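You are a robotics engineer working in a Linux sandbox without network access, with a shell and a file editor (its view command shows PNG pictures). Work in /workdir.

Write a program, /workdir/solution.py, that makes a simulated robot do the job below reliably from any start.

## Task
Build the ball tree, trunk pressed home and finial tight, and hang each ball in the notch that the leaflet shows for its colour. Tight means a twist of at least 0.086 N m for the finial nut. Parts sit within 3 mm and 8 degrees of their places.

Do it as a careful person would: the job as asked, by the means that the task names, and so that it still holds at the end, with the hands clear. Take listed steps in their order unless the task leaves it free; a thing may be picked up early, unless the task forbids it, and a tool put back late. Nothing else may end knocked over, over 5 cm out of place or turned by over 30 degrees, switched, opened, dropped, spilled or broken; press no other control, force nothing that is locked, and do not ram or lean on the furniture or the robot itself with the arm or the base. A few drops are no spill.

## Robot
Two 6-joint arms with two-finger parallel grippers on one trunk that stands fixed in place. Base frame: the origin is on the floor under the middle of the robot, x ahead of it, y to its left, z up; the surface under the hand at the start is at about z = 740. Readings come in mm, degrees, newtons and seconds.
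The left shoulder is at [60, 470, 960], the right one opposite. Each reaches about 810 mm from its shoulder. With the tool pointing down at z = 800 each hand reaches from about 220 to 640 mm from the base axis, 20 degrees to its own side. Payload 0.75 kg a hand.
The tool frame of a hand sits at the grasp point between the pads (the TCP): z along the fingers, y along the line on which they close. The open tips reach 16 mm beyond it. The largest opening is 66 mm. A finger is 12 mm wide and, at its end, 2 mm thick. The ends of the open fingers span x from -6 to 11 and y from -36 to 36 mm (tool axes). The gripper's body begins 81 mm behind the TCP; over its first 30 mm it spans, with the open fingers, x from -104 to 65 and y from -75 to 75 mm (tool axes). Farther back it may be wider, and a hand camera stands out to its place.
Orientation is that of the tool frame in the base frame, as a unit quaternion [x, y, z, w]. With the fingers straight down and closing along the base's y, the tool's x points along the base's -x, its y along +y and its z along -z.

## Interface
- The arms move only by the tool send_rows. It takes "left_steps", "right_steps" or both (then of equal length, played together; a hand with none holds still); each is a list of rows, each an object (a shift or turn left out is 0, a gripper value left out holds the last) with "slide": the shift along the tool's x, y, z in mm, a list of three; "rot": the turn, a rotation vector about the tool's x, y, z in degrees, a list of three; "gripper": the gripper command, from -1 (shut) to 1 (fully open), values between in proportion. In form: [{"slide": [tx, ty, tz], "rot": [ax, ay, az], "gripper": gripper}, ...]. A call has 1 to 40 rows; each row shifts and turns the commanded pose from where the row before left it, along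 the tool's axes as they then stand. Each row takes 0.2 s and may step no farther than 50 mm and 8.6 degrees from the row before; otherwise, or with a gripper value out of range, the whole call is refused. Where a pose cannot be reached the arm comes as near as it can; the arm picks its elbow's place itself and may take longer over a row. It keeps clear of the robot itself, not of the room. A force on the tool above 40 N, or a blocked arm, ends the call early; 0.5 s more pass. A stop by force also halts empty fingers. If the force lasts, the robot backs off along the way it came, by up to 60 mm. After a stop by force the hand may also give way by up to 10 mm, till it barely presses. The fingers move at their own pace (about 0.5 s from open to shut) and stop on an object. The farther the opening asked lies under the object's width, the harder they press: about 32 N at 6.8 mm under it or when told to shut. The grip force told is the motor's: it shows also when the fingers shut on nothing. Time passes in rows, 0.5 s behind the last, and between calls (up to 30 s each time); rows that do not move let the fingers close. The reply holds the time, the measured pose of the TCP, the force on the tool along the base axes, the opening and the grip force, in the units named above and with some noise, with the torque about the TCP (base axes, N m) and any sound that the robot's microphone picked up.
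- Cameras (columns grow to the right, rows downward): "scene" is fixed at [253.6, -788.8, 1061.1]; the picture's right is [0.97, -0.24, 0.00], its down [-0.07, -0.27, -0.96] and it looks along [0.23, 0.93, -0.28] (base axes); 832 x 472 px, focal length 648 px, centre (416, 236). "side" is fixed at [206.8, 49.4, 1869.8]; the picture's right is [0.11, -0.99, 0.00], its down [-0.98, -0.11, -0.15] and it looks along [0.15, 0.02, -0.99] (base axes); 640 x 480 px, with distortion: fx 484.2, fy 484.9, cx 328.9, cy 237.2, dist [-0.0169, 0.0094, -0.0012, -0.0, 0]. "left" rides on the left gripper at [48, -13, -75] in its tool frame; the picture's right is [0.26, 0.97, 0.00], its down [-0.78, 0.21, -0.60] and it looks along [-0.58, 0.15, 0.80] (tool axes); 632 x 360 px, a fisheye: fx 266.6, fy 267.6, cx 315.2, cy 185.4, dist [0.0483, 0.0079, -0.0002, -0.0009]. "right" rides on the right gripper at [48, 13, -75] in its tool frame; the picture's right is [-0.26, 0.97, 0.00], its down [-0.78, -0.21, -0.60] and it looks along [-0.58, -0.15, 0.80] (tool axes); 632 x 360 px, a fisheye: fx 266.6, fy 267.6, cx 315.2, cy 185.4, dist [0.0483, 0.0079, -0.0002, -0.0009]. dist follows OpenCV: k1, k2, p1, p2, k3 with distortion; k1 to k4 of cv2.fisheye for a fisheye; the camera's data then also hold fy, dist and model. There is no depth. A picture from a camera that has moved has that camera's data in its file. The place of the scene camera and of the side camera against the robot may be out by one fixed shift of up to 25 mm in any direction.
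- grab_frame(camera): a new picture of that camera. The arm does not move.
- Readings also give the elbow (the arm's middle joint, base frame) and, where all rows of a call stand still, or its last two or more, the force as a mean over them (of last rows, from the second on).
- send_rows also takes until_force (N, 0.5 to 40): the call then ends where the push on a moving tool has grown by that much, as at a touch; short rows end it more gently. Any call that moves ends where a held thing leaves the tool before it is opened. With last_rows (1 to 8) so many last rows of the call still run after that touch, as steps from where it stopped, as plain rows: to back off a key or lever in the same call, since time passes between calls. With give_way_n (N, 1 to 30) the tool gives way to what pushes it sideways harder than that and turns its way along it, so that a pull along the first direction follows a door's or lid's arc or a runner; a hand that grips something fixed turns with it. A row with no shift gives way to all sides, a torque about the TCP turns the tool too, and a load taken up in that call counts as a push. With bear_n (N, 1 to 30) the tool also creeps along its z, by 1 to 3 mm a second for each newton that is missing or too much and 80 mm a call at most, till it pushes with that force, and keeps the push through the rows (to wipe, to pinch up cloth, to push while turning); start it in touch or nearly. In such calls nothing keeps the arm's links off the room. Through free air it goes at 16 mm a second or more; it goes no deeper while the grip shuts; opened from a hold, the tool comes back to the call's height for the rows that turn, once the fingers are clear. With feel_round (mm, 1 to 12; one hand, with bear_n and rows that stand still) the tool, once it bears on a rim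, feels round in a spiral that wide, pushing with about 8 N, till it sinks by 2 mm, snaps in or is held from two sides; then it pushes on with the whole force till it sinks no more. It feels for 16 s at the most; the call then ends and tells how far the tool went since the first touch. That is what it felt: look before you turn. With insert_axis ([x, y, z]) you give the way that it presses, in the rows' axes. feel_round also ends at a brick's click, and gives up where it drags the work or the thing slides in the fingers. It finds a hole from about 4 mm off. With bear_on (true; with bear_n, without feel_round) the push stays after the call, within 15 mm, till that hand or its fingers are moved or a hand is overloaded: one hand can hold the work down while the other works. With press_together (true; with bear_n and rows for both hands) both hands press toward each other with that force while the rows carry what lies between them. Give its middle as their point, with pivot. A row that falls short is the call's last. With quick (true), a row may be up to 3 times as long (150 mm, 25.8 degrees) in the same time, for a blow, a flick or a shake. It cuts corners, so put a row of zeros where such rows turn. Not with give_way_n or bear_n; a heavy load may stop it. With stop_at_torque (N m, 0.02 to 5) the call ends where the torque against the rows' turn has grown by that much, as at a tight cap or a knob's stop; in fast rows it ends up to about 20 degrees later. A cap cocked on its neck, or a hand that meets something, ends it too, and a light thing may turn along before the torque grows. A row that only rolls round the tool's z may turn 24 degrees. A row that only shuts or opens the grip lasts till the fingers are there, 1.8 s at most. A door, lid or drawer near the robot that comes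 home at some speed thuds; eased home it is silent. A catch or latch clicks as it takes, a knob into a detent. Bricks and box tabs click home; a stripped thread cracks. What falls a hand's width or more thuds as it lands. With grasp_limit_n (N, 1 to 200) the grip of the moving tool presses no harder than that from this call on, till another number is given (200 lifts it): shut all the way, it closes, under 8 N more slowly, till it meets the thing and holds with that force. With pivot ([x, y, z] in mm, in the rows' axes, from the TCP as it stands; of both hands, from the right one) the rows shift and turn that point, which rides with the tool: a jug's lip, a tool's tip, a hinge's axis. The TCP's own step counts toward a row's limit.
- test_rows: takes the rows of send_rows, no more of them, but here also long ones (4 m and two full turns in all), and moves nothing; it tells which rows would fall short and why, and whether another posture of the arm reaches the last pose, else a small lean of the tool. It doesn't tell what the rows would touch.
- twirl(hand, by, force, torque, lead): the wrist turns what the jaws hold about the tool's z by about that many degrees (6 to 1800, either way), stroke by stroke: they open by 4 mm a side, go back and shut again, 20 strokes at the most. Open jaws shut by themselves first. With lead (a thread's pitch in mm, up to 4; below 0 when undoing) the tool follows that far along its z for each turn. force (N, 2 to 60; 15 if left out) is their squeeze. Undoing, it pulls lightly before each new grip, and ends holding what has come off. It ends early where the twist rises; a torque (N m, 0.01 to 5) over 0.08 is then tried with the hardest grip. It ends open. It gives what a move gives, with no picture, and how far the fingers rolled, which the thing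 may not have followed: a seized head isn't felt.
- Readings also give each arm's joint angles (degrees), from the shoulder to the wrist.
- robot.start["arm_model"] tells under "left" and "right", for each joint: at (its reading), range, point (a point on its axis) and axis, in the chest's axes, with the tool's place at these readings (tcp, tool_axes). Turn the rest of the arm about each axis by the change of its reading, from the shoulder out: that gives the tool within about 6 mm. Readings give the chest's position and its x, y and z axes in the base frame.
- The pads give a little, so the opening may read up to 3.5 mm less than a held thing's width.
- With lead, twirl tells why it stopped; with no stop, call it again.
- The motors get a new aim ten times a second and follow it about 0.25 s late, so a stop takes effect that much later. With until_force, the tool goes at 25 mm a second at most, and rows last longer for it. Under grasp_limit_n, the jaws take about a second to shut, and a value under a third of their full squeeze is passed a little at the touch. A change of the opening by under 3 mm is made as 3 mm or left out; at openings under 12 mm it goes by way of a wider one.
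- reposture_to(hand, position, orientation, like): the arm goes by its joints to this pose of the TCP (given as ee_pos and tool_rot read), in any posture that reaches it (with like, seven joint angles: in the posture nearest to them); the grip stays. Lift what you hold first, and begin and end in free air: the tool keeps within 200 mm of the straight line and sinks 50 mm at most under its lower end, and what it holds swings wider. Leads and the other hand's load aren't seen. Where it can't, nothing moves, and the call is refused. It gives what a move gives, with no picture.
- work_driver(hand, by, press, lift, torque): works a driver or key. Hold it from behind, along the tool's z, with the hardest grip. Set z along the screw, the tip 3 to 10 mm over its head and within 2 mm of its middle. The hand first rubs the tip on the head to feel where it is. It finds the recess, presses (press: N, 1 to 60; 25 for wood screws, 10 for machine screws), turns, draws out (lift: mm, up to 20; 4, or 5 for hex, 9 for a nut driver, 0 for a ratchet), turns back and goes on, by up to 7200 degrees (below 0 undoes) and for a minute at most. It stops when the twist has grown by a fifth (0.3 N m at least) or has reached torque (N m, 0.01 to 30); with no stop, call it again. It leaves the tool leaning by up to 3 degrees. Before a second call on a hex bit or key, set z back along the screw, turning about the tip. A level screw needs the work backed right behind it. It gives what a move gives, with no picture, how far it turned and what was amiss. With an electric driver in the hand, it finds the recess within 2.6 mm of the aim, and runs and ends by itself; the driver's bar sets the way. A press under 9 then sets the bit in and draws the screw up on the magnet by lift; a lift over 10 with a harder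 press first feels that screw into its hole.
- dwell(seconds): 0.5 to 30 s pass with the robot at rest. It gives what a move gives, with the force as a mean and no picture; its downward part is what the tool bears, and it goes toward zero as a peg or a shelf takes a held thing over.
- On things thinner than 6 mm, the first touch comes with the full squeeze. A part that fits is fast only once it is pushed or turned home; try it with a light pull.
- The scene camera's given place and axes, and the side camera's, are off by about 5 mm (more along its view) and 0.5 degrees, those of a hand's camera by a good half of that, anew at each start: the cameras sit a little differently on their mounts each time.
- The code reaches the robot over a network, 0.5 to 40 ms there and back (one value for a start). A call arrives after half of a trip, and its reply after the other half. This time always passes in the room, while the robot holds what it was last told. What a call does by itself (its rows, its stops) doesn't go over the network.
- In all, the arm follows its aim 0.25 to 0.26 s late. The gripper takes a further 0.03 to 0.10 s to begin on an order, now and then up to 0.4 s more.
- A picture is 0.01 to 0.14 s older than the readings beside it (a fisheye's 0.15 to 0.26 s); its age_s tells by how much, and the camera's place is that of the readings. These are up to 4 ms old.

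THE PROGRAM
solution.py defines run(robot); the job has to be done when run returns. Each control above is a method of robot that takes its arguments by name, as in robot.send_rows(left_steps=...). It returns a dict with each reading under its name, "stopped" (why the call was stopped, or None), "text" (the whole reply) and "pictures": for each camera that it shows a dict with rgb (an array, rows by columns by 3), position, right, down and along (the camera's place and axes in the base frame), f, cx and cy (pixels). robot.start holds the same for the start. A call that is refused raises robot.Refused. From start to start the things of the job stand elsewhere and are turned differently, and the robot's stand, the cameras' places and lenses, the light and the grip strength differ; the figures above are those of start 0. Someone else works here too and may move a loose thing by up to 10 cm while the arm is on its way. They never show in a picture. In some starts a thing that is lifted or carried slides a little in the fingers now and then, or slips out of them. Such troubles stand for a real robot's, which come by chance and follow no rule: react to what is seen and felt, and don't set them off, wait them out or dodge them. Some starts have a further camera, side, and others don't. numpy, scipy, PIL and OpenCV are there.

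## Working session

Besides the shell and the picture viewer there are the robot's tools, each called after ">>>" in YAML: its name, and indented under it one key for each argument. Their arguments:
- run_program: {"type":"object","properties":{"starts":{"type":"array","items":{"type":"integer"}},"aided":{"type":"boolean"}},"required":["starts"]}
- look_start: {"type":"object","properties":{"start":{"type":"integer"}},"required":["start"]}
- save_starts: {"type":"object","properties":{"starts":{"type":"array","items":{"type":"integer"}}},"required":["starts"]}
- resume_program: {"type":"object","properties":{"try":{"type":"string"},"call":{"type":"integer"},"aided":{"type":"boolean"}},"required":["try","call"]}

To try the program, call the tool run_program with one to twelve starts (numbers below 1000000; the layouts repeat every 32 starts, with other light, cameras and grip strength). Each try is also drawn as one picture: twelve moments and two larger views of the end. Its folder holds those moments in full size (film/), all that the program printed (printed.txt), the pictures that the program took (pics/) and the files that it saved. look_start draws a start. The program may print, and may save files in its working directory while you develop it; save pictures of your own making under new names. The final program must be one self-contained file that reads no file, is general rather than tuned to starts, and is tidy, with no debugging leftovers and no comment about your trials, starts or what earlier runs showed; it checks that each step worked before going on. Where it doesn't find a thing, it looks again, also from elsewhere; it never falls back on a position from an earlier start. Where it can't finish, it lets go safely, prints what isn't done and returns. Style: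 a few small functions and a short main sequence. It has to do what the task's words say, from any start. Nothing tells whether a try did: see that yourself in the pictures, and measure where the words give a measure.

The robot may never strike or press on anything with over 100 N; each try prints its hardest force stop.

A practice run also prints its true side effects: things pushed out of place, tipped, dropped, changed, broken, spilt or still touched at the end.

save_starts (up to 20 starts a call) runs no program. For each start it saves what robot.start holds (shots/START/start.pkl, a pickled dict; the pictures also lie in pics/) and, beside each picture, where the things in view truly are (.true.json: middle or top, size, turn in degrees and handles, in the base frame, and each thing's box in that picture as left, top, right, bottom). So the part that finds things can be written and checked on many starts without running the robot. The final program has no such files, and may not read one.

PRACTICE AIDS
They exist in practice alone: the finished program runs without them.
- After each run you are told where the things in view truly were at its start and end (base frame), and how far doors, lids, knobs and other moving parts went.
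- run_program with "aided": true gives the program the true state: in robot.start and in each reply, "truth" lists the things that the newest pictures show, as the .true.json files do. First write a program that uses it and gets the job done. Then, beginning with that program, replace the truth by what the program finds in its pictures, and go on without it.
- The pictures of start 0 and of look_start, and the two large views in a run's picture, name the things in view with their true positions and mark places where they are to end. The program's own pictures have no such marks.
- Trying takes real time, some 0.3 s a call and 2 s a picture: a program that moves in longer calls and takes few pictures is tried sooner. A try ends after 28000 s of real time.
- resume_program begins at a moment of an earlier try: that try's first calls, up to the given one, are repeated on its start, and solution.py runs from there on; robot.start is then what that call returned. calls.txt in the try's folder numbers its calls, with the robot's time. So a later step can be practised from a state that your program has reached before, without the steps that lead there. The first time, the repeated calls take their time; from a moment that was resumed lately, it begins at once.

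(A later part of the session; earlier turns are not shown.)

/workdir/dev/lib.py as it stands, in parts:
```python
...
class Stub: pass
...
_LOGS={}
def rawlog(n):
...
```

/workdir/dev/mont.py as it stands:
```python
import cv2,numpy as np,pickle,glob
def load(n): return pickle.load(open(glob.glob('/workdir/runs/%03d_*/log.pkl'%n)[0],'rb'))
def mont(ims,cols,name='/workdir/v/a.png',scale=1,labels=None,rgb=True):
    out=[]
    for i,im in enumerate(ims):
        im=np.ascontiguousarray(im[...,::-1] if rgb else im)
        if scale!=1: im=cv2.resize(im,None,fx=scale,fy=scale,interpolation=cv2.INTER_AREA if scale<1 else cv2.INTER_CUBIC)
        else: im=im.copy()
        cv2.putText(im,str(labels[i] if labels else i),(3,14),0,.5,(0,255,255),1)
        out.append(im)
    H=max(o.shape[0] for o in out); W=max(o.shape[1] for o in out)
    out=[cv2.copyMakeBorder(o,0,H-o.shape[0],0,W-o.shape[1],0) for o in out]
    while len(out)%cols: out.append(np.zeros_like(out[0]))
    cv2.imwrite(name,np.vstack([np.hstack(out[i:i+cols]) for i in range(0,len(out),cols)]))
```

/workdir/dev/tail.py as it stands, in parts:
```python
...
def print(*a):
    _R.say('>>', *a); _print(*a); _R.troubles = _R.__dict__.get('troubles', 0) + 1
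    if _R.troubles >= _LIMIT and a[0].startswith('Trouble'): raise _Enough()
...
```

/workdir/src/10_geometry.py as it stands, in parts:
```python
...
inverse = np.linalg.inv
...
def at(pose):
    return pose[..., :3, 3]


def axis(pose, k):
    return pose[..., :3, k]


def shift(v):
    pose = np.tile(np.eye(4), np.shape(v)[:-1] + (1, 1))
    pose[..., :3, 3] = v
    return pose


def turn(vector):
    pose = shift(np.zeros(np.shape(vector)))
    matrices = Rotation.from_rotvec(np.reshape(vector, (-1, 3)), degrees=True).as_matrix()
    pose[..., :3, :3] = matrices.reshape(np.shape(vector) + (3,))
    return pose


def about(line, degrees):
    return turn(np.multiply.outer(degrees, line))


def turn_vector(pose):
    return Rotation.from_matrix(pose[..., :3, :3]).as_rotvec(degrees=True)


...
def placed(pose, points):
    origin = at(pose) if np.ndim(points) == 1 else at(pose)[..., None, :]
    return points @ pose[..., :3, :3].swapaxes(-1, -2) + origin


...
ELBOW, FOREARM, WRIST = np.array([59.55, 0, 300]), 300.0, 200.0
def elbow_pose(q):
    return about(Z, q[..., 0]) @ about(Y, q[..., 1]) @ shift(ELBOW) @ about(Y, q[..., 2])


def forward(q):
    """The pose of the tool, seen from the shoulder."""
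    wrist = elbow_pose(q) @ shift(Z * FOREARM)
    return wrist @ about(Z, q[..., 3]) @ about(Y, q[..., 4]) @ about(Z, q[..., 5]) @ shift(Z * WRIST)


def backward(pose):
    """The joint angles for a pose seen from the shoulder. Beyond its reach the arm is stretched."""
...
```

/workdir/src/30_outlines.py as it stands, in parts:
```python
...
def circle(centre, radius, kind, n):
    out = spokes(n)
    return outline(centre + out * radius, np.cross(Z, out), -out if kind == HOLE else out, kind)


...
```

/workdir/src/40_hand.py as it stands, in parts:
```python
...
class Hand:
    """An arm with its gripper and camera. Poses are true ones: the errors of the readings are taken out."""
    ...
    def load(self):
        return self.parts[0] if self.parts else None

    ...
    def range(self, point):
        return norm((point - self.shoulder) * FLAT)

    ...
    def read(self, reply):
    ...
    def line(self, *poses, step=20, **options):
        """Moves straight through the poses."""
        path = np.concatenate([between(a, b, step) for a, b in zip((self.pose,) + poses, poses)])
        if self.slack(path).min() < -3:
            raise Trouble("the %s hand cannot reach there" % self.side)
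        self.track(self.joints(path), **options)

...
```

View /workdir/v/a.png

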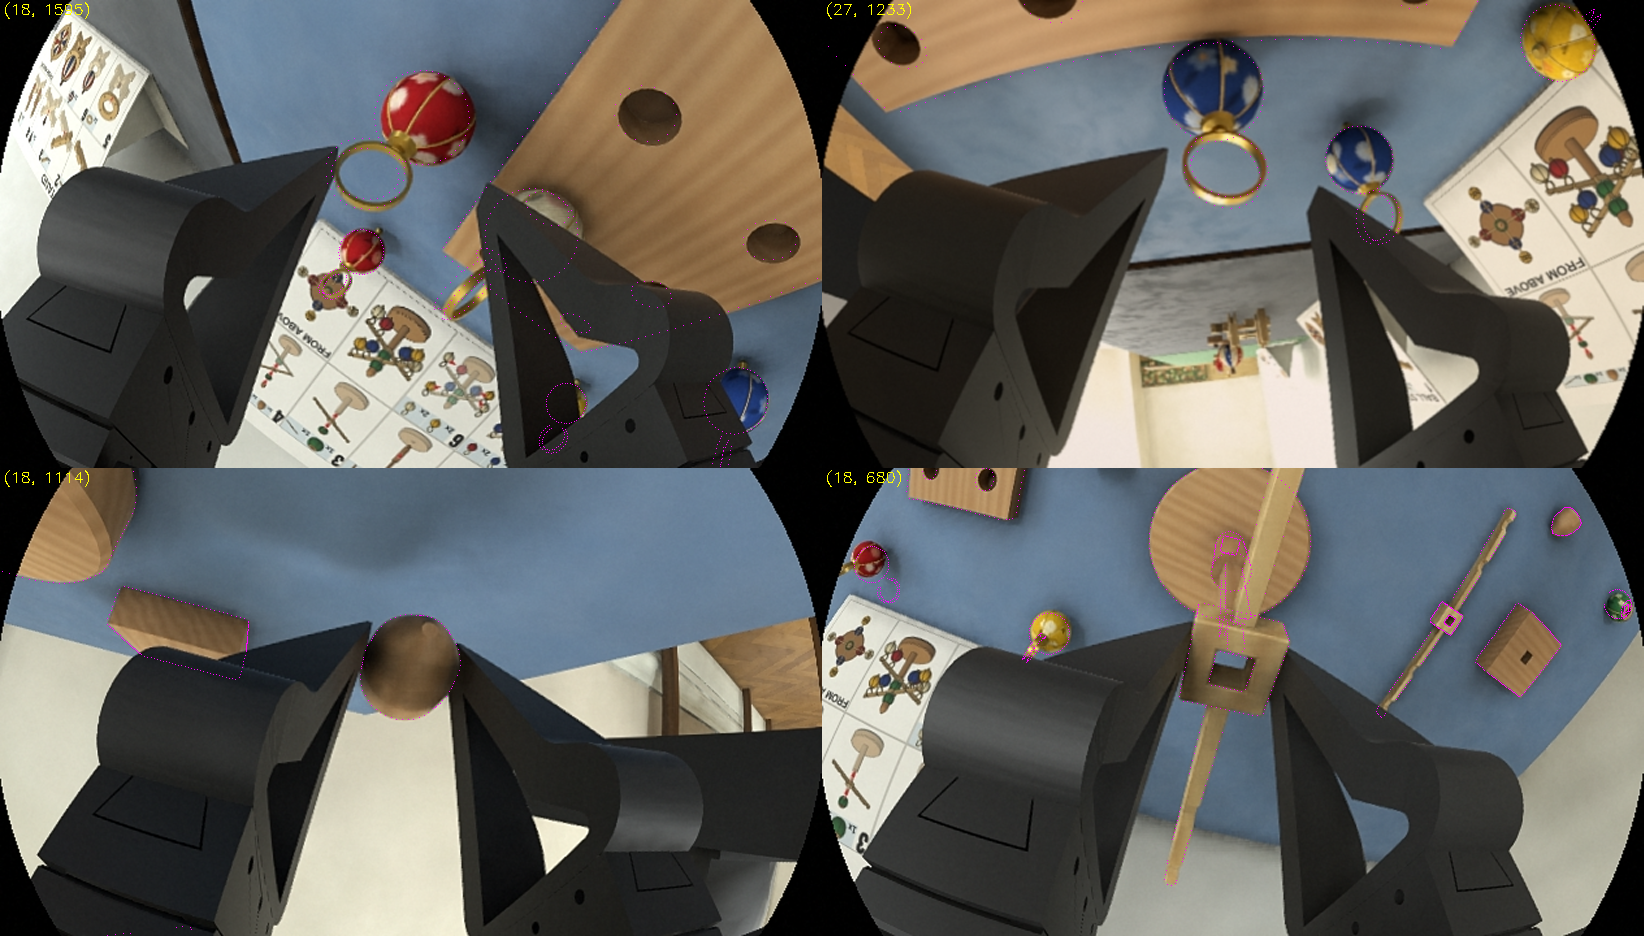

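```bash
cd /workdir; cat > dev/fric.py <<'E'
import sys; sys.path.insert(0,'/workdir/dev')
from lib import *
def records(n,side='left'):
    L=rawlog(n); rb=Stub(); rb.start=L[0][2]; H=Hand(rb,side); cmd=H.reading; out=[]; i=0; load=''
    for name,k,r in L[1:]:
        if name=='note':
            i=k.get('offset',i)
            if 'state' in k: load=next((t[0] for t in k['state']['things'] if t[1]==side),'')
            continue
        i+=1
        if name=='grab_frame': continue
        q0=H.q; H.read(r)
        if name=='send_rows' and side+'_steps' in k:
            aims=[backward(cmd)]
            for row in k[side+'_steps']:
                cmd=cmd@shift(row['slide'])@turn(row['rot']); aims.append(backward(cmd))
            if r['stopped']: cmd=H.reading; continue
            out.append(dict(n=i,run=n,q0=q0,q=H.q,aims=np.array(aims),f=H.force,load=load,w=H.width,kind='rows',t=r['time']))
        elif name=='dwell': out.append(dict(n=i,run=n,q0=q0,q=H.q,aims=np.array([backward(cmd)]),f=H.force,load=load,w=H.width,kind='dwell',t=r['time']))
    _LOGS.pop(n,None)
    return out
if __name__=='__main__':
    from lib import _LOGS
    R={(s,side):records((31,s),side) for s in (4,9,18,0,21,27) for side in ('left','right')}
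    pickle.dump(R,open('/workdir/dev/fric.pk','wb')); print({k:len(v) for k,v in R.items()})
E
python3 dev/fric.py; python3 -c "import matplotlib; print(matplotlib.__version__)"
```

```text
{(4, 'left'): 1033, (4, 'right'): 204, (9, 'left'): 1007, (9, 'right'): 242, (18, 'left'): 1403, (18, 'right'): 198, (0, 'left'): 1035, (0, 'right'): 169, (21, 'left'): 124, (21, 'right'): 53, (27, 'left'): 1169, (27, 'right'): 315}Traceback (most recent call last):
  File "<string>", line 1, in <module>
    import matplotlib; print(matplotlib.__version__)
    ^^^^^^^^^^^^^^^^^
ModuleNotFoundError: No module named 'matplotlib'
```

```bash
cd /workdir; cat > dev/fric2.py <<'E'
import sys; sys.path.insert(0,'/workdir/dev')
from lib import *
np.set_printoptions(suppress=True,precision=3,linewidth=200)
R=pickle.load(open('/workdir/dev/fric.pk','rb'))
def arms(q):
    e=at(elbow_pose(q)); T=forward(q); w=at(T)-axis(T,2)*WRIST; u=placed(about(Z,q[0]),X)
    return np.array([e@u,(w-e)@u,(at(T)-w)@u])/300
ims=[]
for key in [(4,'left'),(18,'left'),(27,'left')]:
  row=[]
  for j in range(6):
    im=np.full((300,300,3),255,np.uint8); cv2.line(im,(0,150),(300,150),(0,0,0))
    for y in (-1,1): cv2.line(im,(0,150-y*60),(300,150-y*60),(200,200,200))
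    for r in R[key]:
        if r['kind']!='rows' or r['load']=='base': continue
        d=r['q'][j]-r['q0'][j]; da=np.diff(r['aims'][:,j]); 
        if abs(d)<.3 or (da[-4:]*np.sign(d)).min()<-.05: continue
        a=arms(r['q']); g={0:a[:2].sum()/2,1:(a[0]+.7*a[1]+.3*a[2])/2,2:(a[1]+.4*a[2])/1.4}.get(j,(r['q'][j]+170)/340)
        cv2.circle(im,(int(g*290),int(150-60*(r['q'][j]-r['aims'][-1][j]))),1,(255,0,0) if d>0 else (0,0,255),-1)
    row.append(im)
  ims+=row
mont(ims,6,labels=[str(i%6) for i in range(18)])
E
python3 dev/fric2.py
```

```text
(no output)
```

View /workdir/v/a.png

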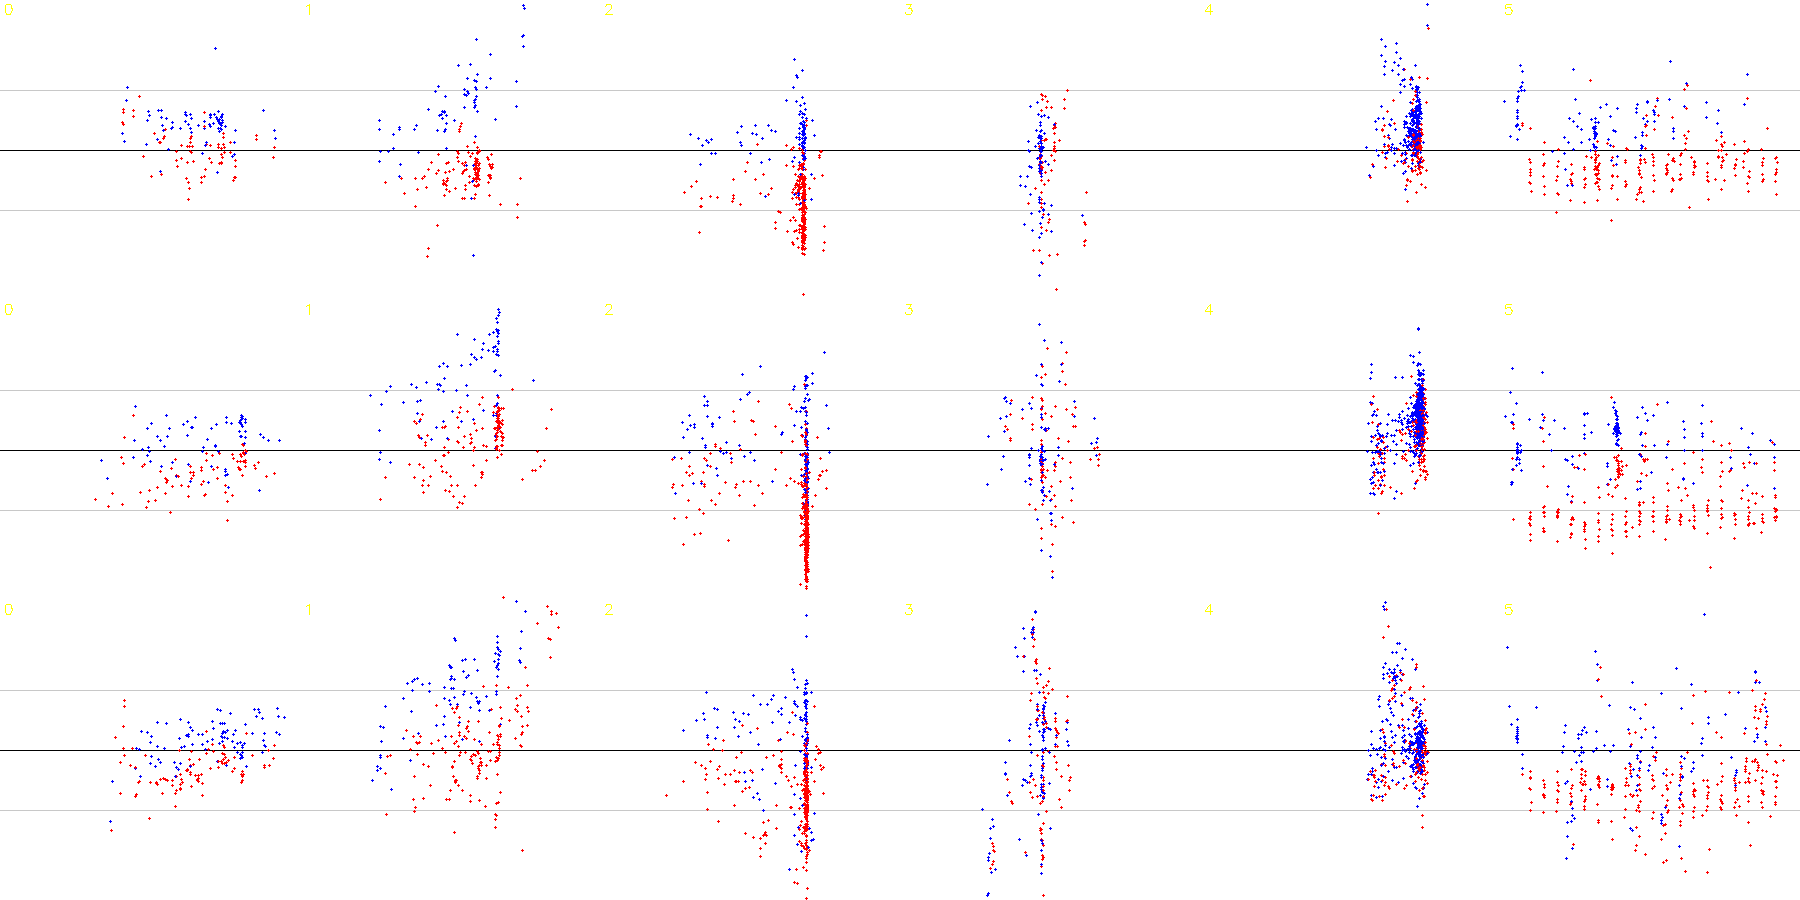

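```bash
cd /workdir; cat > dev/fric3.py <<'E'
import sys; sys.path.insert(0,'/workdir/dev')
from lib import *
np.set_printoptions(suppress=True,precision=2,linewidth=200,formatter={'float':lambda x:'%6.2f'%x})
R=pickle.load(open('/workdir/dev/fric.pk','rb'))
for r in R[int(sys.argv[1]),'left']:
    if int(sys.argv[2])<=r['n']<=int(sys.argv[3]): print(r['n'],r['kind'][:2],'%2d'%(len(r['aims'])-1),'daim',r['aims'][-1]-r['aims'][0],'dq',r['q']-r['q0'],'res',r['q']-r['aims'][-1])
print(r['q'])
E
python3 dev/fric3.py 18 1585 1602; python3 dev/fric3.py 27 1223 1241; python3 - <<'E'
import sys; sys.path.insert(0,'/workdir/dev')
from lib import *
L=rawlog((31,21)); r=[x for x in L if x[0]=='send_rows'][30][2]; print(r.keys()); print(r['text'][:900])
E
```

```text
1585 ro 25 daim [ 14.41 -30.64  18.09   0.23  14.09 149.75] dq [ 14.02 -31.52  17.61   0.02  14.04 149.64] res [ -0.91  -0.15  -0.79   0.42   0.86  -0.87]
1587 dw  0 daim [  0.00   0.00   0.00   0.00   0.00   0.00] dq [  0.01  -0.02   0.02  -0.00   0.00   0.01] res [ -0.87  -0.22  -0.67   0.42   0.81  -0.82]
1590 dw  0 daim [  0.00   0.00   0.00   0.00   0.00   0.00] dq [  0.01  -0.02   0.04  -0.00  -0.02   0.01] res [ -0.88  -0.15  -0.72   0.44   0.90  -0.83]
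1593 ro 28 daim [-77.61  68.82 -38.85  27.96 -65.55 -88.48] dq [-77.45  68.99 -37.83  29.15 -65.26 -88.44] res [ -0.68  -0.03   0.37   1.62   1.19  -0.75]
1594 dw  0 daim [  0.00   0.00   0.00   0.00   0.00   0.00] dq [  0.02   0.01   0.06   0.04  -0.07  -0.03] res [ -0.66  -0.02   0.43   1.66   1.11  -0.78]
1596 ro  3 daim [  2.20   4.30  -7.29  -6.04   0.21   6.48] dq [  2.42   4.14  -6.10  -5.91  -0.34   6.09] res [ -0.44  -0.18   1.62   1.79   0.56  -1.17]
1597 ro  4 daim [ -1.26   0.18  -1.27   0.93   1.40  -1.59] dq [ -0.67   0.72  -2.14   0.58   1.59  -0.66] res [  0.16   0.35   0.75   1.44   0.75  -0.24]
1598 ro  5 daim [ -0.29  -0.95  -1.42  -0.91   2.34   0.95] dq [ -0.26  -0.06  -1.81  -0.93   2.47   0.41] res [  0.19   1.25   0.36   1.42   0.89  -0.77]
1599 ro  3 daim [ -0.04  -0.41   2.37   1.07  -1.85  -1.26] dq [ -0.04   0.02   1.37   0.95  -1.43  -0.60] res [  0.18   1.68  -0.63   1.31   1.30  -0.11]
1600 ro  1 daim [ -0.06  -0.15   0.04   0.01   0.12  -0.04] dq [ -0.03   0.06   0.33   0.09  -0.09  -0.14] res [  0.21   1.89  -0.35   1.38   1.09  -0.21]
1601 ro  2 daim [  1.32   5.04  -5.57  -2.70  -0.90   3.32] dq [  0.73   3.82  -5.25  -2.95  -0.56   3.24] res [ -0.39   0.67  -0.04   1.14   1.43  -0.29]
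1602 ro  3 daim [  0.00  -0.00   0.00  -0.00   0.00   0.00] dq [  0.02   0.25  -0.23   0.29  -0.65   0.05] res [ -0.37   0.92  -0.27   1.42   0.79  -0.23]
[-58.82  58.09  52.18  17.76  30.34 -82.03]
1223 ro 26 daim [  7.12 -46.06  20.94  15.70  23.13 -156.65] dq [  6.85 -45.43  20.60  15.62  23.29 -156.55] res [ -0.08  -0.31   0.11  -0.61  -0.03  -0.30]
1225 dw  0 daim [  0.00   0.00   0.00   0.00   0.00   0.00] dq [  0.06  -0.04   0.04  -0.00   0.01   0.06] res [  0.02  -0.37   0.24  -0.60   0.02  -0.31]
1228 dw  0 daim [  0.00   0.00   0.00   0.00   0.00   0.00] dq [  0.08   0.08  -0.07  -0.11   0.12   0.18] res [  0.13  -0.37   0.29  -0.71   0.09  -0.10]
1231 ro 28 daim [-74.03  73.82 -54.48 -14.92 -50.14  55.03] dq [-74.01  76.61 -59.18 -12.20 -47.50  53.10] res [  0.25   2.30  -4.22   2.01   2.68  -2.03]
1232 dw  0 daim [  0.00   0.00   0.00   0.00   0.00   0.00] dq [ -0.00  -0.06   0.13  -0.01  -0.18   0.03] res [  0.25   2.24  -4.09   2.00   2.50  -2.00]
1234 ro  2 daim [ -1.28   4.49  -5.87   3.94   0.21  -6.71] dq [ -0.98   4.52  -6.31   3.40   0.75  -5.44] res [  0.54   2.27  -4.54   1.47   3.04  -0.73]
1235 ro  4 daim [ -0.34  -1.18  -0.61   0.61   1.67  -0.98] dq [ -0.21   0.12  -1.35   0.65   1.89  -1.05] res [  0.67   3.57  -5.28   1.51   3.25  -0.80]
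1236 ro  2 daim [ -0.23  -0.02  -1.17   0.38   1.12  -0.62] dq [ -0.35  -0.12   0.19   0.31   0.14  -0.41] res [  0.54   3.47  -3.93   1.43   2.27  -0.59]
1237 ro  1 daim [ -0.03  -0.89   1.79  -0.14  -0.89   0.21] dq [  0.06  -0.54   0.99  -0.23  -0.47   0.16] res [  0.64   3.82  -4.73   1.35   2.69  -0.64]
1238 ro  1 daim [ -0.00  -0.72   1.52  -0.15  -0.79   0.22] dq [ -0.05  -0.81   1.76   0.08  -0.95  -0.09] res [  0.59   3.73  -4.49   1.58   2.53  -0.95]
1239 ro  2 daim [  0.37   5.36  -5.30  -1.43  -0.74   0.52] dq [ -0.01   3.67  -4.69  -0.72  -0.42  -0.04] res [  0.22   2.04  -3.88   2.29   2.85  -1.51]
1240 ro  1 daim [  0.28  -0.84   1.92  -0.46  -0.99   0.73] dq [ -0.02  -0.02   1.34  -0.44  -1.38   0.19] res [ -0.08   2.86  -4.47   2.31   2.47  -2.06]
1241 ro  3 daim [  0.00   0.00  -0.00   0.00   0.00  -0.00] dq [  0.22  -0.02   0.17  -0.98  -0.07   0.79] res [  0.14   2.84  -4.29   1.32   2.40  -1.27]
[-22.40  46.13  45.70  11.53  83.45  11.88]
dict_keys(['stopped', 'text', 'time', 'left_ee_pos', 'left_tool_rot', 'left_contact_force', 'left_mean force', 'left_torque', 'left_grip_width', 'left_grasp_force', 'left_joint angles', 'left_elbow', 'right_ee_pos', 'right_tool_rot', 'right_contact_force', 'right_mean force', 'right_torque', 'right_grip_width', 'right_grasp_force', 'right_joint angles', 'right_elbow', "left joints allow a turn about the tool's z of", 'chest position', 'chest axes', 'truth', 'pictures'])
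time: 181.2
left_ee_pos: [457.7, 87.2, 826.3]
left_tool_rot: [0.038, 0.968, -0.219, 0.115]
left_contact_force: [-2.8, 4.0, 0.9]
left_mean force: [-3.54, 3.21, 1.2]
left_torque: [0.11, 0.06, -0.1]
left_grip_width: 65.9
left_grasp_force: 0.0
left_joint angles: [39.7, 34.3, 0.0, 90.8, 23.3, 30.7, 17.5]
left_elbow: [227.9, 330.1, 1174.2]
right_ee_pos: [311.9, -512.9, 1087.8]
right_tool_rot: [0.083, 0.996, 0.015, 0.006]
right_contact_force: [1.5, 0.6, 0.1]
right_mean force: [1.6, -0.02, 0.15]
right_torque: [-0.02, -0.03, -0.06]
right_grip_width: 65.9
right_grasp_force: 0.0
right_joint angles: [-11.0, -19.7, 0.0, 104.9, 1.7, 94.3, -1.4]
right_elbow: [16.1, -460.9, 1262.9]
left joints allow a turn about the tool's z of: [190.0, -150.0]
chest position: [-0.1, -0.1, 960.0]
chest axes: [[1.0, 0.0, 0.0], [0.0, 1.0, 0.0], [0.0, 0.0, 1.0]]
```

```bash
cd /workdir; cat > dev/fric4.py <<'E'
import sys; sys.path.insert(0,'/workdir/dev')
from lib import *
np.set_printoptions(suppress=True,precision=1,linewidth=200,formatter={'float':lambda x:'%5.1f'%x})
R=pickle.load(open('/workdir/dev/fric.pk','rb'))
for r in R[int(sys.argv[1]),'left']:
    if int(sys.argv[2])<=r['n']<=int(sys.argv[3]) and len(r['aims'])>8:
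        a,b=forward(r['aims'][-1]),forward(r['q']); w=lambda T: at(T)-axis(T,2)*WRIST
        print(r['n'],'%2d'%(len(r['aims'])-1),'q',r['q'].round().astype(int),'res',r['q']-r['aims'][-1],'tcp',at(b)-at(a),'rot',turn_vector(b@inverse(a)),'toolrot',turn_vector(inverse(a)@b))
E
python3 dev/fric4.py 27 1040 1300 | cut -c1-190
```

```text
1042 34 q [-28  36  81 -16  90  89] res [ -0.0  -0.3  -1.8  -0.0   0.8  -1.0] tcp [  6.5  -4.0   8.7] rot [ -0.2  -1.0   0.6] toolrot [ -1.2  -0.0  -0.4]
1045 19 q [-49  39  76  13  92 142] res [  0.4   0.1  -1.0   0.3   1.1  -0.4] tcp [  4.2   1.5   4.5] rot [  0.4  -0.4   0.8] toolrot [  0.3  -0.1  -0.9]
1048 17 q [-49  20 104  12  65  47] res [ -0.1   0.8  -1.4   0.6   1.2  -0.1] tcp [  4.0  -1.8   1.4] rot [  0.8  -0.2  -0.1] toolrot [ -0.1   0.8   0.1]
1066 35 q [ 27 -10 123  -1  76   9] res [  0.2  -0.7  -0.0  -1.2   0.5   0.0] tcp [ -0.0  -3.5   3.3] rot [ -0.9  -0.6   0.6] toolrot [  1.1  -0.3  -0.4]
1069 10 q [ 17  10 103  -4  59   5] res [  0.2  -0.7   0.5  -0.7   0.8  -0.3] tcp [ -5.0  -1.8   1.7] rot [ -0.9   0.5   0.8] toolrot [  0.6   0.6  -0.9]
1072 25 q [-16 -12 111   2  61 -17] res [ -0.4  -0.4  -0.7   0.4   0.4  -1.3] tcp [  0.7  -1.8   6.9] rot [ -0.3  -0.7   0.8] toolrot [  0.0  -0.8  -0.8]
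1075 14 q [-14   0 112  -2  67 -44] res [ -0.5  -0.8  -1.0  -0.2   0.8  -0.6] tcp [  1.8  -3.8   9.4] rot [ -0.4  -0.9   0.2] toolrot [  0.8  -0.5  -0.1]
1078 15 q [-37  -5 118  -3  81 -10] res [ -0.2   0.2  -0.9   0.2   0.3  -1.6] tcp [  3.0  -2.4   3.1] rot [  0.3  -0.6   1.2] toolrot [ -0.2  -0.4  -1.3]
1081 30 q [ 15  15  88 -26  88 111] res [ -0.1  -0.6  -0.6  -0.5   0.5  -0.5] tcp [  1.1  -1.7   7.7] rot [ -0.3  -0.6   0.3] toolrot [ -0.7  -0.3  -0.0]
1084 40 q [-46   2  95   5  64 -91] res [ -0.3   0.7  -2.6   0.9   1.8  -1.2] tcp [  4.4  -3.5   9.2] rot [  0.3  -0.5   0.8] toolrot [  0.1  -0.8  -0.6]
1088 15 q [-32  16  99   1  41 -12] res [ -0.5  -0.2  -0.3   0.8   0.9  -1.7] tcp [ -2.4  -1.7   1.9] rot [  0.2   0.4   0.7] toolrot [ -0.4   0.4  -0.6]
1091 13 q [-37  21  84  -2  75  26] res [  0.1  -0.0  -1.7   0.5   1.1  -1.0] tcp [  5.1  -0.8   8.7] rot [ -0.0  -0.7   1.0] toolrot [ -0.7  -0.4  -0.9]
1094 25 q [-72  22  88  25  67 -94] res [  0.7   0.5  -2.0   0.5   1.5   0.3] tcp [  8.5  -1.6   7.0] rot [  0.2  -0.7   0.8] toolrot [ -0.3  -0.7  -0.7]
1097 32 q [-34   2 113  -7  45  75] res [ -0.5  -0.3  -1.6   1.0   1.4  -1.7] tcp [  2.4  -3.7   9.7] rot [ -0.0  -0.4   0.5] toolrot [ -0.5   0.2  -0.3]
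1100 16 q [-61  19  87  -2  79  -8] res [  0.4   0.5  -1.1   0.6   0.8  -0.1] tcp [  5.4   0.3   1.8] rot [  0.5  -0.4   0.3] toolrot [ -0.6   0.1  -0.3]
1106 22 q [ 15 -20 105  -4  95  -6] res [ -0.7  -0.3  -0.6  -0.6   0.5  -1.4] tcp [  0.7  -5.2   4.4] rot [ -0.5  -0.4   0.6] toolrot [  0.6  -0.3  -0.6]
1141 40 q [-57  31  53  30 102  50] res [ -0.4   3.1  -3.8   0.6   1.9  -0.0] tcp [  2.7  -8.1  -5.8] rot [  1.0   0.1   0.6] toolrot [  0.5   1.1  -0.2]
1142 15 q [-45  19 107  26  66  57] res [ -0.0   1.4  -1.8   0.1   0.9  -0.7] tcp [  4.8  -3.7  -1.2] rot [  0.4  -0.2   0.9] toolrot [  0.3   0.5  -0.8]
1149 13 q [-32  18 107  28  61  68] res [ -0.4  -0.2  -0.6  -0.3   1.1  -0.5] tcp [ -1.0  -2.1   3.6] rot [  0.1  -0.0   0.7] toolrot [  0.3   0.1  -0.6]
1162 27 q [-30  17  97  13  72 -64] res [ -0.6  -0.1  -1.9   0.1   1.5  -0.7] tcp [  3.4  -5.6   9.6] rot [ -0.0  -0.7   0.4] toolrot [  0.3  -0.5  -0.5]
1165 21 q [-22  -1 122   7  45  24] res [ -0.5  -0.8  -1.0   0.3   1.2  -1.4] tcp [  1.8  -3.1   9.2] rot [ -0.2  -0.7   0.7] toolrot [ -0.5  -0.4  -0.8]
1168 16 q [ 16 -19 105  -3  94  -5] res [  0.0  -0.1   0.6  -0.7   0.3  -0.2] tcp [ -2.3  -3.2  -2.8] rot [ -0.9   0.6   0.2] toolrot [  0.6   0.9  -0.2]
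1177 27 q [-66  55  48 -14  51 -83] res [  0.3   2.4  -5.0   2.0   3.8  -1.1] tcp [  7.7  -1.9  -1.1] rot [  1.6  -0.5  -0.1] toolrot [ -1.3  -1.0   0.4]
1193 40 q [ 25  31  45 -49  85 -17] res [  0.6  -0.5   0.7  -0.7  -0.5  -0.4] tcp [ -1.4   4.1   3.1] rot [ -0.9  -0.2   1.0] toolrot [  0.7  -0.6  -1.0]
1194 13 q [ 17  31  87 -42  56 -17] res [  0.3  -0.1   0.6  -0.7   0.2  -0.2] tcp [ -2.8   0.3  -1.1] rot [ -0.9   0.5   0.7] toolrot [  0.3   0.5  -1.2]
1204 13 q [ 10  22 104 -44  46 -17] res [  0.3   0.7  -0.2  -0.8   0.2  -0.3] tcp [  0.4   0.4  -3.9] rot [ -0.9   0.7   0.8] toolrot [  0.1   0.5  -1.3]
1217 10 q [ 16  16 104 -38  58  30] res [ -0.2   0.5   0.9  -0.9  -0.1  -0.5] tcp [ -3.4  -4.9  -6.4] rot [ -1.2   1.3   0.7] toolrot [  0.8   0.8  -1.5]
1220 26 q [  9  26  83 -18  72 150] res [  0.2  -0.9   0.4  -0.5  -0.1  -0.4] tcp [ -0.3  -0.1   6.2] rot [ -0.4  -0.6   0.8] toolrot [ -0.8   0.3  -0.6]
1223 26 q [ 16 -19 103  -2  95  -6] res [ -0.1  -0.3   0.1  -0.6  -0.0  -0.3] tcp [ -0.2  -2.7   0.9] rot [ -0.5  -0.4   0.2] toolrot [  0.6  -0.2  -0.2]
1231 28 q [-58  57  45 -15  48  47] res [  0.3   2.3  -4.2   2.0   2.7  -2.0] tcp [  7.6  -0.5  -3.9] rot [  1.3  -0.1   0.8] toolrot [ -0.3   1.4  -0.5]
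1244 27 q [ 16 -23 107  -5  93  -5] res [  0.2  -0.5  -0.6  -0.9   0.8  -0.0] tcp [ -1.3  -2.7   5.8] rot [ -0.8  -0.5   0.1] toolrot [  0.9  -0.3  -0.1]
1286  8 q [ 26 -12 126  -2  75   9] res [ -0.3  -1.1   0.2  -1.2   0.4  -0.4] tcp [  0.8  -5.4   4.1] rot [ -0.7  -1.0   0.7] toolrot [  1.0  -0.7  -0.5]
1289 11 q [ 16  10 105  -5  57   5] res [  0.1  -0.8   0.7  -0.8   0.6  -0.3] tcp [ -4.7  -3.3   2.0] rot [ -0.9   0.3   0.6] toolrot [  0.7   0.4  -0.7]
1292 21 q [-13  -4 112   2  53 -15] res [ -0.3  -0.7  -0.5   0.4   0.4  -1.3] tcp [  0.8  -0.9   7.3] rot [ -0.2  -0.8   0.9] toolrot [ -0.1  -0.8  -0.8]
1295  8 q [-14   1 112  -3  67 -44] res [  0.0  -0.2  -1.2  -0.1   0.5  -0.5] tcp [  4.7  -1.4   7.0] rot [ -0.3  -0.8   0.6] toolrot [  0.7  -0.6  -0.5]
1298 15 q [-37  -4 118  -3  81 -10] res [ -0.1   0.9  -1.3  -0.0   0.0  -1.3] tcp [  5.3  -4.6   1.2] rot [  0.0  -0.5   1.1] toolrot [  0.1  -0.4  -1.2]
```

```bash
cd /workdir; cat > dev/fric5.py <<'E'
import sys; sys.path.insert(0,'/workdir/dev')
from lib import *
np.set_printoptions(suppress=True,precision=2,linewidth=200,formatter={'float':lambda x:'%5.2f'%x})
R=pickle.load(open('/workdir/dev/fric.pk','rb'))
def levers(q):
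    """d height of elbow, wrist, tcp per radian of each joint /300"""
    def h(q): T=forward(q); return np.stack([at(elbow_pose(q))[...,2],(at(T)-axis(T,2)*WRIST)[...,2],at(T)[...,2]],-1)
    return (h(q+.01*np.eye(6))-h(q))/np.radians(.01)/300
def data(key,a,b):
    out=[]
    for r in R[key]:
        if r['kind']!='rows' or r['load']=='base' or not a<=r['n']<=b or len(r['aims'])<5 or r['f'][2]>5: continue
        d=r['q']-r['q0']; da=np.diff(r['aims'],axis=0); last=r['aims'][-1]-r['aims'][-4]
        ok=(abs(d)>1.5)&(abs(last)>.3)&((da[-4:]*np.sign(last)).min(0)>-.05)&(np.sign(d)==np.sign(last))
        out.append((r['q'],r['aims'][-1],np.sign(last),ok,levers(r['q']),r['n']))
    return [np.array(x) for x in zip(*out)]
for key,a,b in [((4,'left'),145,2000),((18,'left'),0,1114),((27,'left'),0,2000),((9,'left'),0,2000),((0,'left'),0,670),((27,'right'),0,2000),((9,'right'),0,2000)]:
    q,aim,s,ok,G,n=data(key,a,b); C=forward(aim)
    def res(p,use):
        E=shift(p[:3]*use[0])@turn(p[3:6]*use[0]); g=G@np.array([.35,.5,.35])
        return ((q-backward(E@C))+s*(p[6:12]+use[2]*p[18:24]*abs(g))+use[1]*p[12:18]*g)
    print(key,len(q),ok.sum(0))
    for use in [(0,0,0),(1,0,0),(1,1,0),(1,1,1)]:
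        f=least_squares(lambda p:np.r_[res(p,use)[ok],.01*p],np.zeros(24),loss='soft_l1',f_scale=.2); r=res(f.x,use)
        print(use,'rms',np.array([1.48*np.median(abs(r[ok[:,j],j])) for j in range(6)]),*(('E',f.x[:6],'f',f.x[6:12],'g',f.x[13:17],'fg',f.x[19:23]) if use[1] else ()))
E
python3 dev/fric5.py
```

```text
(4, 'left') 117 [46 57 74 37 80 57]
(0, 0, 0) rms [ 0.25  0.37  0.52  0.75  0.38  0.46]
(1, 0, 0) rms [ 0.13  0.36  0.51  0.61  0.36  0.38]
(1, 1, 0) rms [ 0.19  0.24  0.50  0.18  0.52  0.27] E [ 0.78 -0.36  1.19 -0.60 -1.12  0.09] f [ 0.33  0.65  0.53  0.05  0.16  0.35] g [ 0.91 -0.03  2.93  3.92] fg [ 0.00  0.00  0.00  0.00]
(1, 1, 1) rms [ 0.15  0.23  0.45  0.19  0.55  0.27] E [ 1.10 -0.49  1.13 -0.61 -1.13  0.10] f [ 0.32  0.22 -0.40  0.04  0.17  0.35] g [ 0.88  0.03  2.69  4.21] fg [ 0.33  1.24  0.42  0.02]
(18, 'left') 113 [32 49 87 27 95 43]
(0, 0, 0) rms [ 0.31  1.10  0.80  0.77  0.42  0.25]
(1, 0, 0) rms [ 0.19  0.58  0.45  0.35  0.30  0.25]
(1, 1, 0) rms [ 0.14  0.28  0.31  0.18  0.31  0.23] E [ 2.96 -2.57 -1.02 -0.59 -0.94  0.11] f [ 0.31  0.65  0.32  0.06  0.08  0.38] g [ 0.79  0.64  3.39  2.62] fg [ 0.00  0.00  0.00  0.00]
(1, 1, 1) rms [ 0.15  0.29  0.30  0.16  0.25  0.23] E [ 3.01 -2.63 -1.18 -0.59 -0.92  0.12] f [ 0.31  0.25  0.35  0.03  0.04  0.39] g [ 0.77  0.63  2.75  1.62] fg [ 0.31 -0.03  1.27  2.00]
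(27, 'left') 185 [ 79 110 130  71 143  98]
(0, 0, 0) rms [ 0.29  0.86  0.63  1.13  0.65  0.62]
(1, 0, 0) rms [ 0.28  0.74  0.68  0.38  0.68  0.53]
(1, 1, 0) rms [ 0.24  0.43  0.64  0.17  0.66  0.45] E [ 0.10 -3.94 -1.28 -0.61 -1.25  0.30] f [ 0.28  0.60  0.52  0.06  0.12  0.32] g [ 1.07 -0.03  3.67  4.93] fg [ 0.00  0.00  0.00  0.00]
(1, 1, 1) rms [ 0.23  0.42  0.64  0.17  0.65  0.44] E [ 0.17 -3.91 -1.31 -0.61 -1.24  0.30] f [ 0.28  0.18  0.60  0.06  0.11  0.32] g [ 1.08 -0.02  3.66  4.89] fg [ 0.32 -0.12 -0.02  0.35]
(9, 'left') 144 [ 59  75  98  42 103  69]
(0, 0, 0) rms [ 0.40  0.70  1.18  1.18  0.88  0.97]
(1, 0, 0) rms [ 0.18  0.47  0.43  0.75  0.38  0.43]
(1, 1, 0) rms [ 0.20  0.29  0.41  0.22  0.35  0.25] E [-0.57  0.62 -2.27 -1.20 -0.83 -0.03] f [ 0.27  0.62  0.40  0.06  0.08  0.36] g [ 0.66  0.48  2.86  3.33] fg [ 0.00  0.00  0.00  0.00]
(1, 1, 1) rms [ 0.20  0.25  0.36  0.21  0.35  0.26] E [-0.48  0.58 -2.28 -1.21 -0.82 -0.03] f [ 0.27  0.27 -0.11  0.05  0.11  0.36] g [ 0.67  0.50  2.80  3.51] fg [ 0.29  0.69  0.26 -0.86]
(0, 'left') 80 [27 42 53 28 62 33]
(0, 0, 0) rms [ 0.26  1.23  0.58  1.97  0.45  0.78]
(1, 0, 0) rms [ 0.37  0.39  0.60  0.58  0.35  0.29]
(1, 1, 0) rms [ 0.22  0.28  0.35  0.11  0.28  0.19] E [ 2.19  0.47 -0.64  0.80 -1.11  0.16] f [ 0.29  0.63  0.45  0.14  0.15  0.25] g [ 0.84  0.71  2.85  2.86] fg [ 0.00  0.00  0.00  0.00]
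(1, 1, 1) rms [ 0.20  0.21  0.37  0.12  0.30  0.20] E [ 2.02  0.46 -0.31  0.80 -1.11  0.16] f [ 0.29  0.08  1.34  0.13  0.23  0.25] g [ 0.90  0.72  2.05  3.16] fg [ 0.42 -1.07  0.99 -2.79]
(27, 'right') 65 [50 48 49 36 57 46]
(0, 0, 0) rms [ 0.29  0.28  0.44  0.59  0.36  0.42]
(1, 0, 0) rms [ 0.27  0.39  0.31  0.46  0.25  0.41]
(1, 1, 0) rms [ 0.16  0.24  0.27  0.14  0.24  0.16] E [ 0.69  2.35 -1.40  1.26 -0.92  0.03] f [ 0.23  0.60  0.43  0.16  0.07  0.37] g [ 0.82  0.63  1.33  0.54] fg [ 0.00  0.00  0.00  0.00]
(1, 1, 1) rms [ 0.17  0.23  0.25  0.15  0.24  0.16] E [ 0.82  2.37 -1.46  1.27 -0.93  0.04] f [ 0.23  0.35  0.20  0.14  0.05  0.37] g [ 0.84  0.66  0.81  0.50] fg [ 0.21  0.30  1.09  0.33]
(9, 'right') 45 [33 35 36 16 41 26]
(0, 0, 0) rms [ 0.28  0.43  0.37  0.64  0.27  0.33]
(1, 0, 0) rms [ 0.31  0.27  0.35  0.21  0.26  0.34]
(1, 1, 0) rms [ 0.24  0.28  0.34  0.10  0.28  0.28] E [ 1.12  0.78 -0.82  0.46 -0.84  0.04] f [ 0.17  0.53  0.32  0.04  0.06  0.37] g [ 0.70  0.27  4.03  2.44] fg [ 0.00  0.00  0.00  0.00]
(1, 1, 1) rms [ 0.24  0.22  0.35  0.09  0.27  0.27] E [ 1.25  0.73 -1.02  0.47 -0.84  0.06] f [ 0.17  0.08 -0.02  0.03 -0.01  0.37] g [ 0.73  0.25 -1.98  2.13] fg [ 0.36  0.39  6.38  1.75]
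```

```bash
cd /workdir; cat > dev/fric6.py <<'E'
import sys; sys.path.insert(0,'/workdir/dev')
from lib import *
np.set_printoptions(suppress=True,precision=2,linewidth=200,formatter={'float':lambda x:'%5.2f'%x})
R=pickle.load(open('/workdir/dev/fric.pk','rb'))
k=0
for key in [(27,'left'),(18,'left')]:
  L=R[key]
  for p,r in zip(L,L[1:]):
    if r['kind']=='rows' and abs(r['aims'][-1]-r['aims'][0]).max()<.01 and r['w']>p['w']+5 and k<22:
        a,b=forward(r['q0']),forward(r['q']); k+=1
        print(r['n'],'q',r['q'].round().astype(int),'dq',r['q']-r['q0'],'tcp',at(b)-at(a),'rot',turn_vector(b@inverse(a)),p['load'])
E
python3 dev/fric6.py | cut -c1-170; python3 dev/fric3.py 4 259 272 | cut -c1-170
```

```text
163 q [-30  43  53  -2  83 130] dq [ 0.13 -0.03  0.59 -0.06 -0.31  0.04] tcp [-0.60  1.50 -2.80] rot [ 0.07  0.25  0.11] trunk
219 q [-47  32  75  -1  72 130] dq [-1.18 -0.20  0.25  0.17  0.11 -0.76] tcp [-8.00 -5.60  0.50] rot [ 0.23  0.00 -0.46] base
299 q [-45  31  78  -2  70 -53] dq [-0.06  0.91  0.98 -0.32 -0.12 -0.03] tcp [-5.00  2.80 -12.90] rot [ 1.04  1.46  0.07] arm
485 q [-42  33  73 -10  76 -72] dq [-0.71  0.34  0.19 -0.02  0.24  0.04] tcp [-6.10 -3.00 -3.90] rot [ 0.49  0.58 -0.79] bead
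544 q [-45  30  72  -2  76  42] dq [-0.01  0.06  0.11 -0.00 -0.06 -0.00] tcp [-0.30  0.20 -1.10] rot [ 0.08  0.08 -0.00] arm
601 q [-10  22  81  -4  77 -62] dq [-0.04 -0.02 -0.02 -0.26 -0.00  0.02] tcp [-0.10 -1.20  0.30] rot [-0.26  0.00  0.00] base
654 q [-11  22  83  -2  75 120] dq [-0.13  0.40  0.20 -0.18 -0.17 -0.07] tcp [-0.80 -1.50 -4.20] rot [-0.09  0.46 -0.01] bead
696 q [ 32  31 107  -4  40  57] dq [ 0.00  0.00  0.06 -0.00 -0.06  0.01] tcp [-0.20 -0.10 -0.20] rot [-0.00  0.00 -0.00] finial
738 q [ 47  37 114 -67  51 138] dq [-0.04  0.13 -0.06 -0.57 -0.57 -0.03] tcp [ 1.40  1.90 -1.10] rot [ 0.23  0.04  0.73] finial
786 q [ -9  21  76  -4  83 142] dq [ 0.01  0.23  0.33  0.04 -0.67 -0.06] tcp [ 1.10  0.10 -3.60] rot [ 0.03 -0.11  0.11] finial
804 q [-10  21  75  -2  84 119] dq [ 0.01 -0.03  0.09  0.07 -0.15  0.01] tcp [ 0.20  0.30 -0.20] rot [ 0.05 -0.10  0.00] 
829 q [-10  21  76  -2  84 154] dq [-0.04 -0.04  0.02  0.08  0.17  0.42] tcp [-0.70  0.10  0.20] rot [ 0.09  0.12 -0.47] 
854 q [-10  22  75  -2  84 153] dq [ 0.08  0.03 -0.04 -0.29 -0.19  0.58] tcp [ 0.80 -0.50 -0.00] rot [-0.33 -0.17 -0.46] 
879 q [-10  22  75  -2  84 154] dq [-0.02 -0.11  0.20  0.18 -0.63  0.09] tcp [ 1.40  0.20 -0.20] rot [ 0.08 -0.57 -0.10] 
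904 q [-10  21  76  -2  84 153] dq [-0.03 -0.03 -0.03 -0.14  0.13  0.21] tcp [-0.50 -0.70  0.40] rot [-0.13  0.09 -0.23] 
931 q [-10  21  77  -2  83 154] dq [-0.02 -0.04  0.07 -0.11 -0.06  0.22] tcp [-0.20 -0.50  0.00] rot [-0.12 -0.02 -0.23] 
958 q [-10  21  77  -2  83 155] dq [ 0.19  0.02  0.00  0.11  0.02  0.06] tcp [ 0.30  1.90 -0.20] rot [ 0.11  0.02  0.11] 
984 q [-10  21  77  -2  82 153] dq [-0.03  0.03 -0.06 -0.07  0.25  0.09] tcp [-0.70 -0.40  0.10] rot [-0.04  0.22 -0.12] 
997 q [-10  22  76  -2  82 -38] dq [-0.30 -0.06  0.11 -0.21 -0.14  0.90] tcp [-0.60 -3.10 -0.10] rot [-0.23 -0.08 -1.17] 
1040 q [-9 15 92 -3 72 24] dq [ 0.21 -0.05  0.06 -0.00  0.00  0.10] tcp [ 0.00  1.60  0.10] rot [-0.00  0.00  0.11] base
1160 q [-32  19 108  29  58  66] dq [ 0.01  0.19 -0.25 -0.11  0.19  0.07] tcp [ 0.40 -0.30 -0.30] rot [ 0.05  0.13  0.09] red ball
1215 q [ 11  23 104 -47  46 -14] dq [ 0.01 -0.01  0.11 -0.13 -0.13  0.28] tcp [-0.10  0.10 -0.30] rot [ 0.06 -0.13 -0.06] red ball
259 ro  2 daim [ -1.40  -1.69   0.68   0.95  -0.59  -1.49] dq [ -0.81  -0.60   0.92   0.76  -0.79  -0.80] res [  0.35   0.82  -0.48  -0.11  -0.04   0.23]
260 ro  2 daim [ -0.01   0.14   0.61  -0.00  -0.75   0.04] dq [ -0.08   0.03   0.35   0.05  -0.64  -0.19] res [  0.28   0.71  -0.74  -0.05   0.07  -0.01]
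261 ro  2 daim [  0.54   0.02   0.43   0.00  -0.41   0.57] dq [ -0.02  -0.06   0.59  -0.00  -0.52   0.17] res [ -0.28   0.63  -0.58  -0.06  -0.05  -0.42]
262 ro  1 daim [  0.08   0.11   0.53  -0.00  -0.63   0.12] dq [  0.04   0.05   0.38  -0.00  -0.43   0.07] res [ -0.31   0.58  -0.72  -0.06   0.15  -0.47]
263 ro  1 daim [  0.01   0.10   0.44  -0.00  -0.54   0.05] dq [  0.13  -0.01   0.37   0.06  -0.60   0.16] res [ -0.19   0.47  -0.79   0.00   0.09  -0.36]
264 ro  2 daim [ -0.70  -0.05   0.44  -0.01  -0.44  -0.67] dq [ -0.06  -0.05   0.74  -0.15  -0.52   0.01] res [  0.45   0.46  -0.49  -0.14   0.01   0.31]
265 ro  2 daim [  0.02   0.26   0.59  -0.01  -0.85   0.08] dq [ -0.06  -0.03   0.41   0.12  -0.72  -0.18] res [  0.37   0.17  -0.67  -0.00   0.14   0.05]
266 ro  1 daim [ -0.04   0.10   0.45  -0.01  -0.55   0.00] dq [  0.03  -0.04   0.50  -0.11  -0.68   0.09] res [  0.43   0.02  -0.63  -0.11   0.01   0.13]
267 ro  1 daim [  0.18   0.07   0.49  -0.00  -0.55   0.22] dq [ -0.08   0.08   0.29   0.16  -0.39  -0.08] res [  0.18   0.03  -0.83   0.06   0.16  -0.16]
268 ro  1 daim [  0.22   0.04   0.41  -0.00  -0.43   0.25] dq [ -0.02  -0.06   0.40  -0.02  -0.50   0.01] res [ -0.06  -0.07  -0.83   0.04   0.09  -0.40]
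269 ro  1 daim [  0.23   0.05   0.45  -0.00  -0.49   0.26] dq [  0.06  -0.13   0.27  -0.03  -0.46   0.23] res [ -0.23  -0.25  -1.01   0.01   0.12  -0.43]
270 ro  1 daim [ -0.00  -0.06   0.40  -0.00  -0.34   0.02] dq [  0.04   0.00   0.03  -0.00  -0.03   0.04] res [ -0.19  -0.19  -1.37   0.01   0.43  -0.41]
271 ro  2 daim [ -0.61  -0.12   0.30  -0.01  -0.23  -0.60] dq [  0.04  -0.44   0.71  -0.05  -0.75   0.09] res [  0.47  -0.52  -0.96  -0.03  -0.09   0.27]
272 ro  1 daim [ -0.02   0.06   0.58  -0.01  -0.64   0.02] dq [ -0.05  -0.23   0.38   0.13  -0.49  -0.05] res [  0.45  -0.80  -1.16   0.11   0.05   0.20]
[  3.62  49.87  48.07 -10.94  96.28 -32.18]
```

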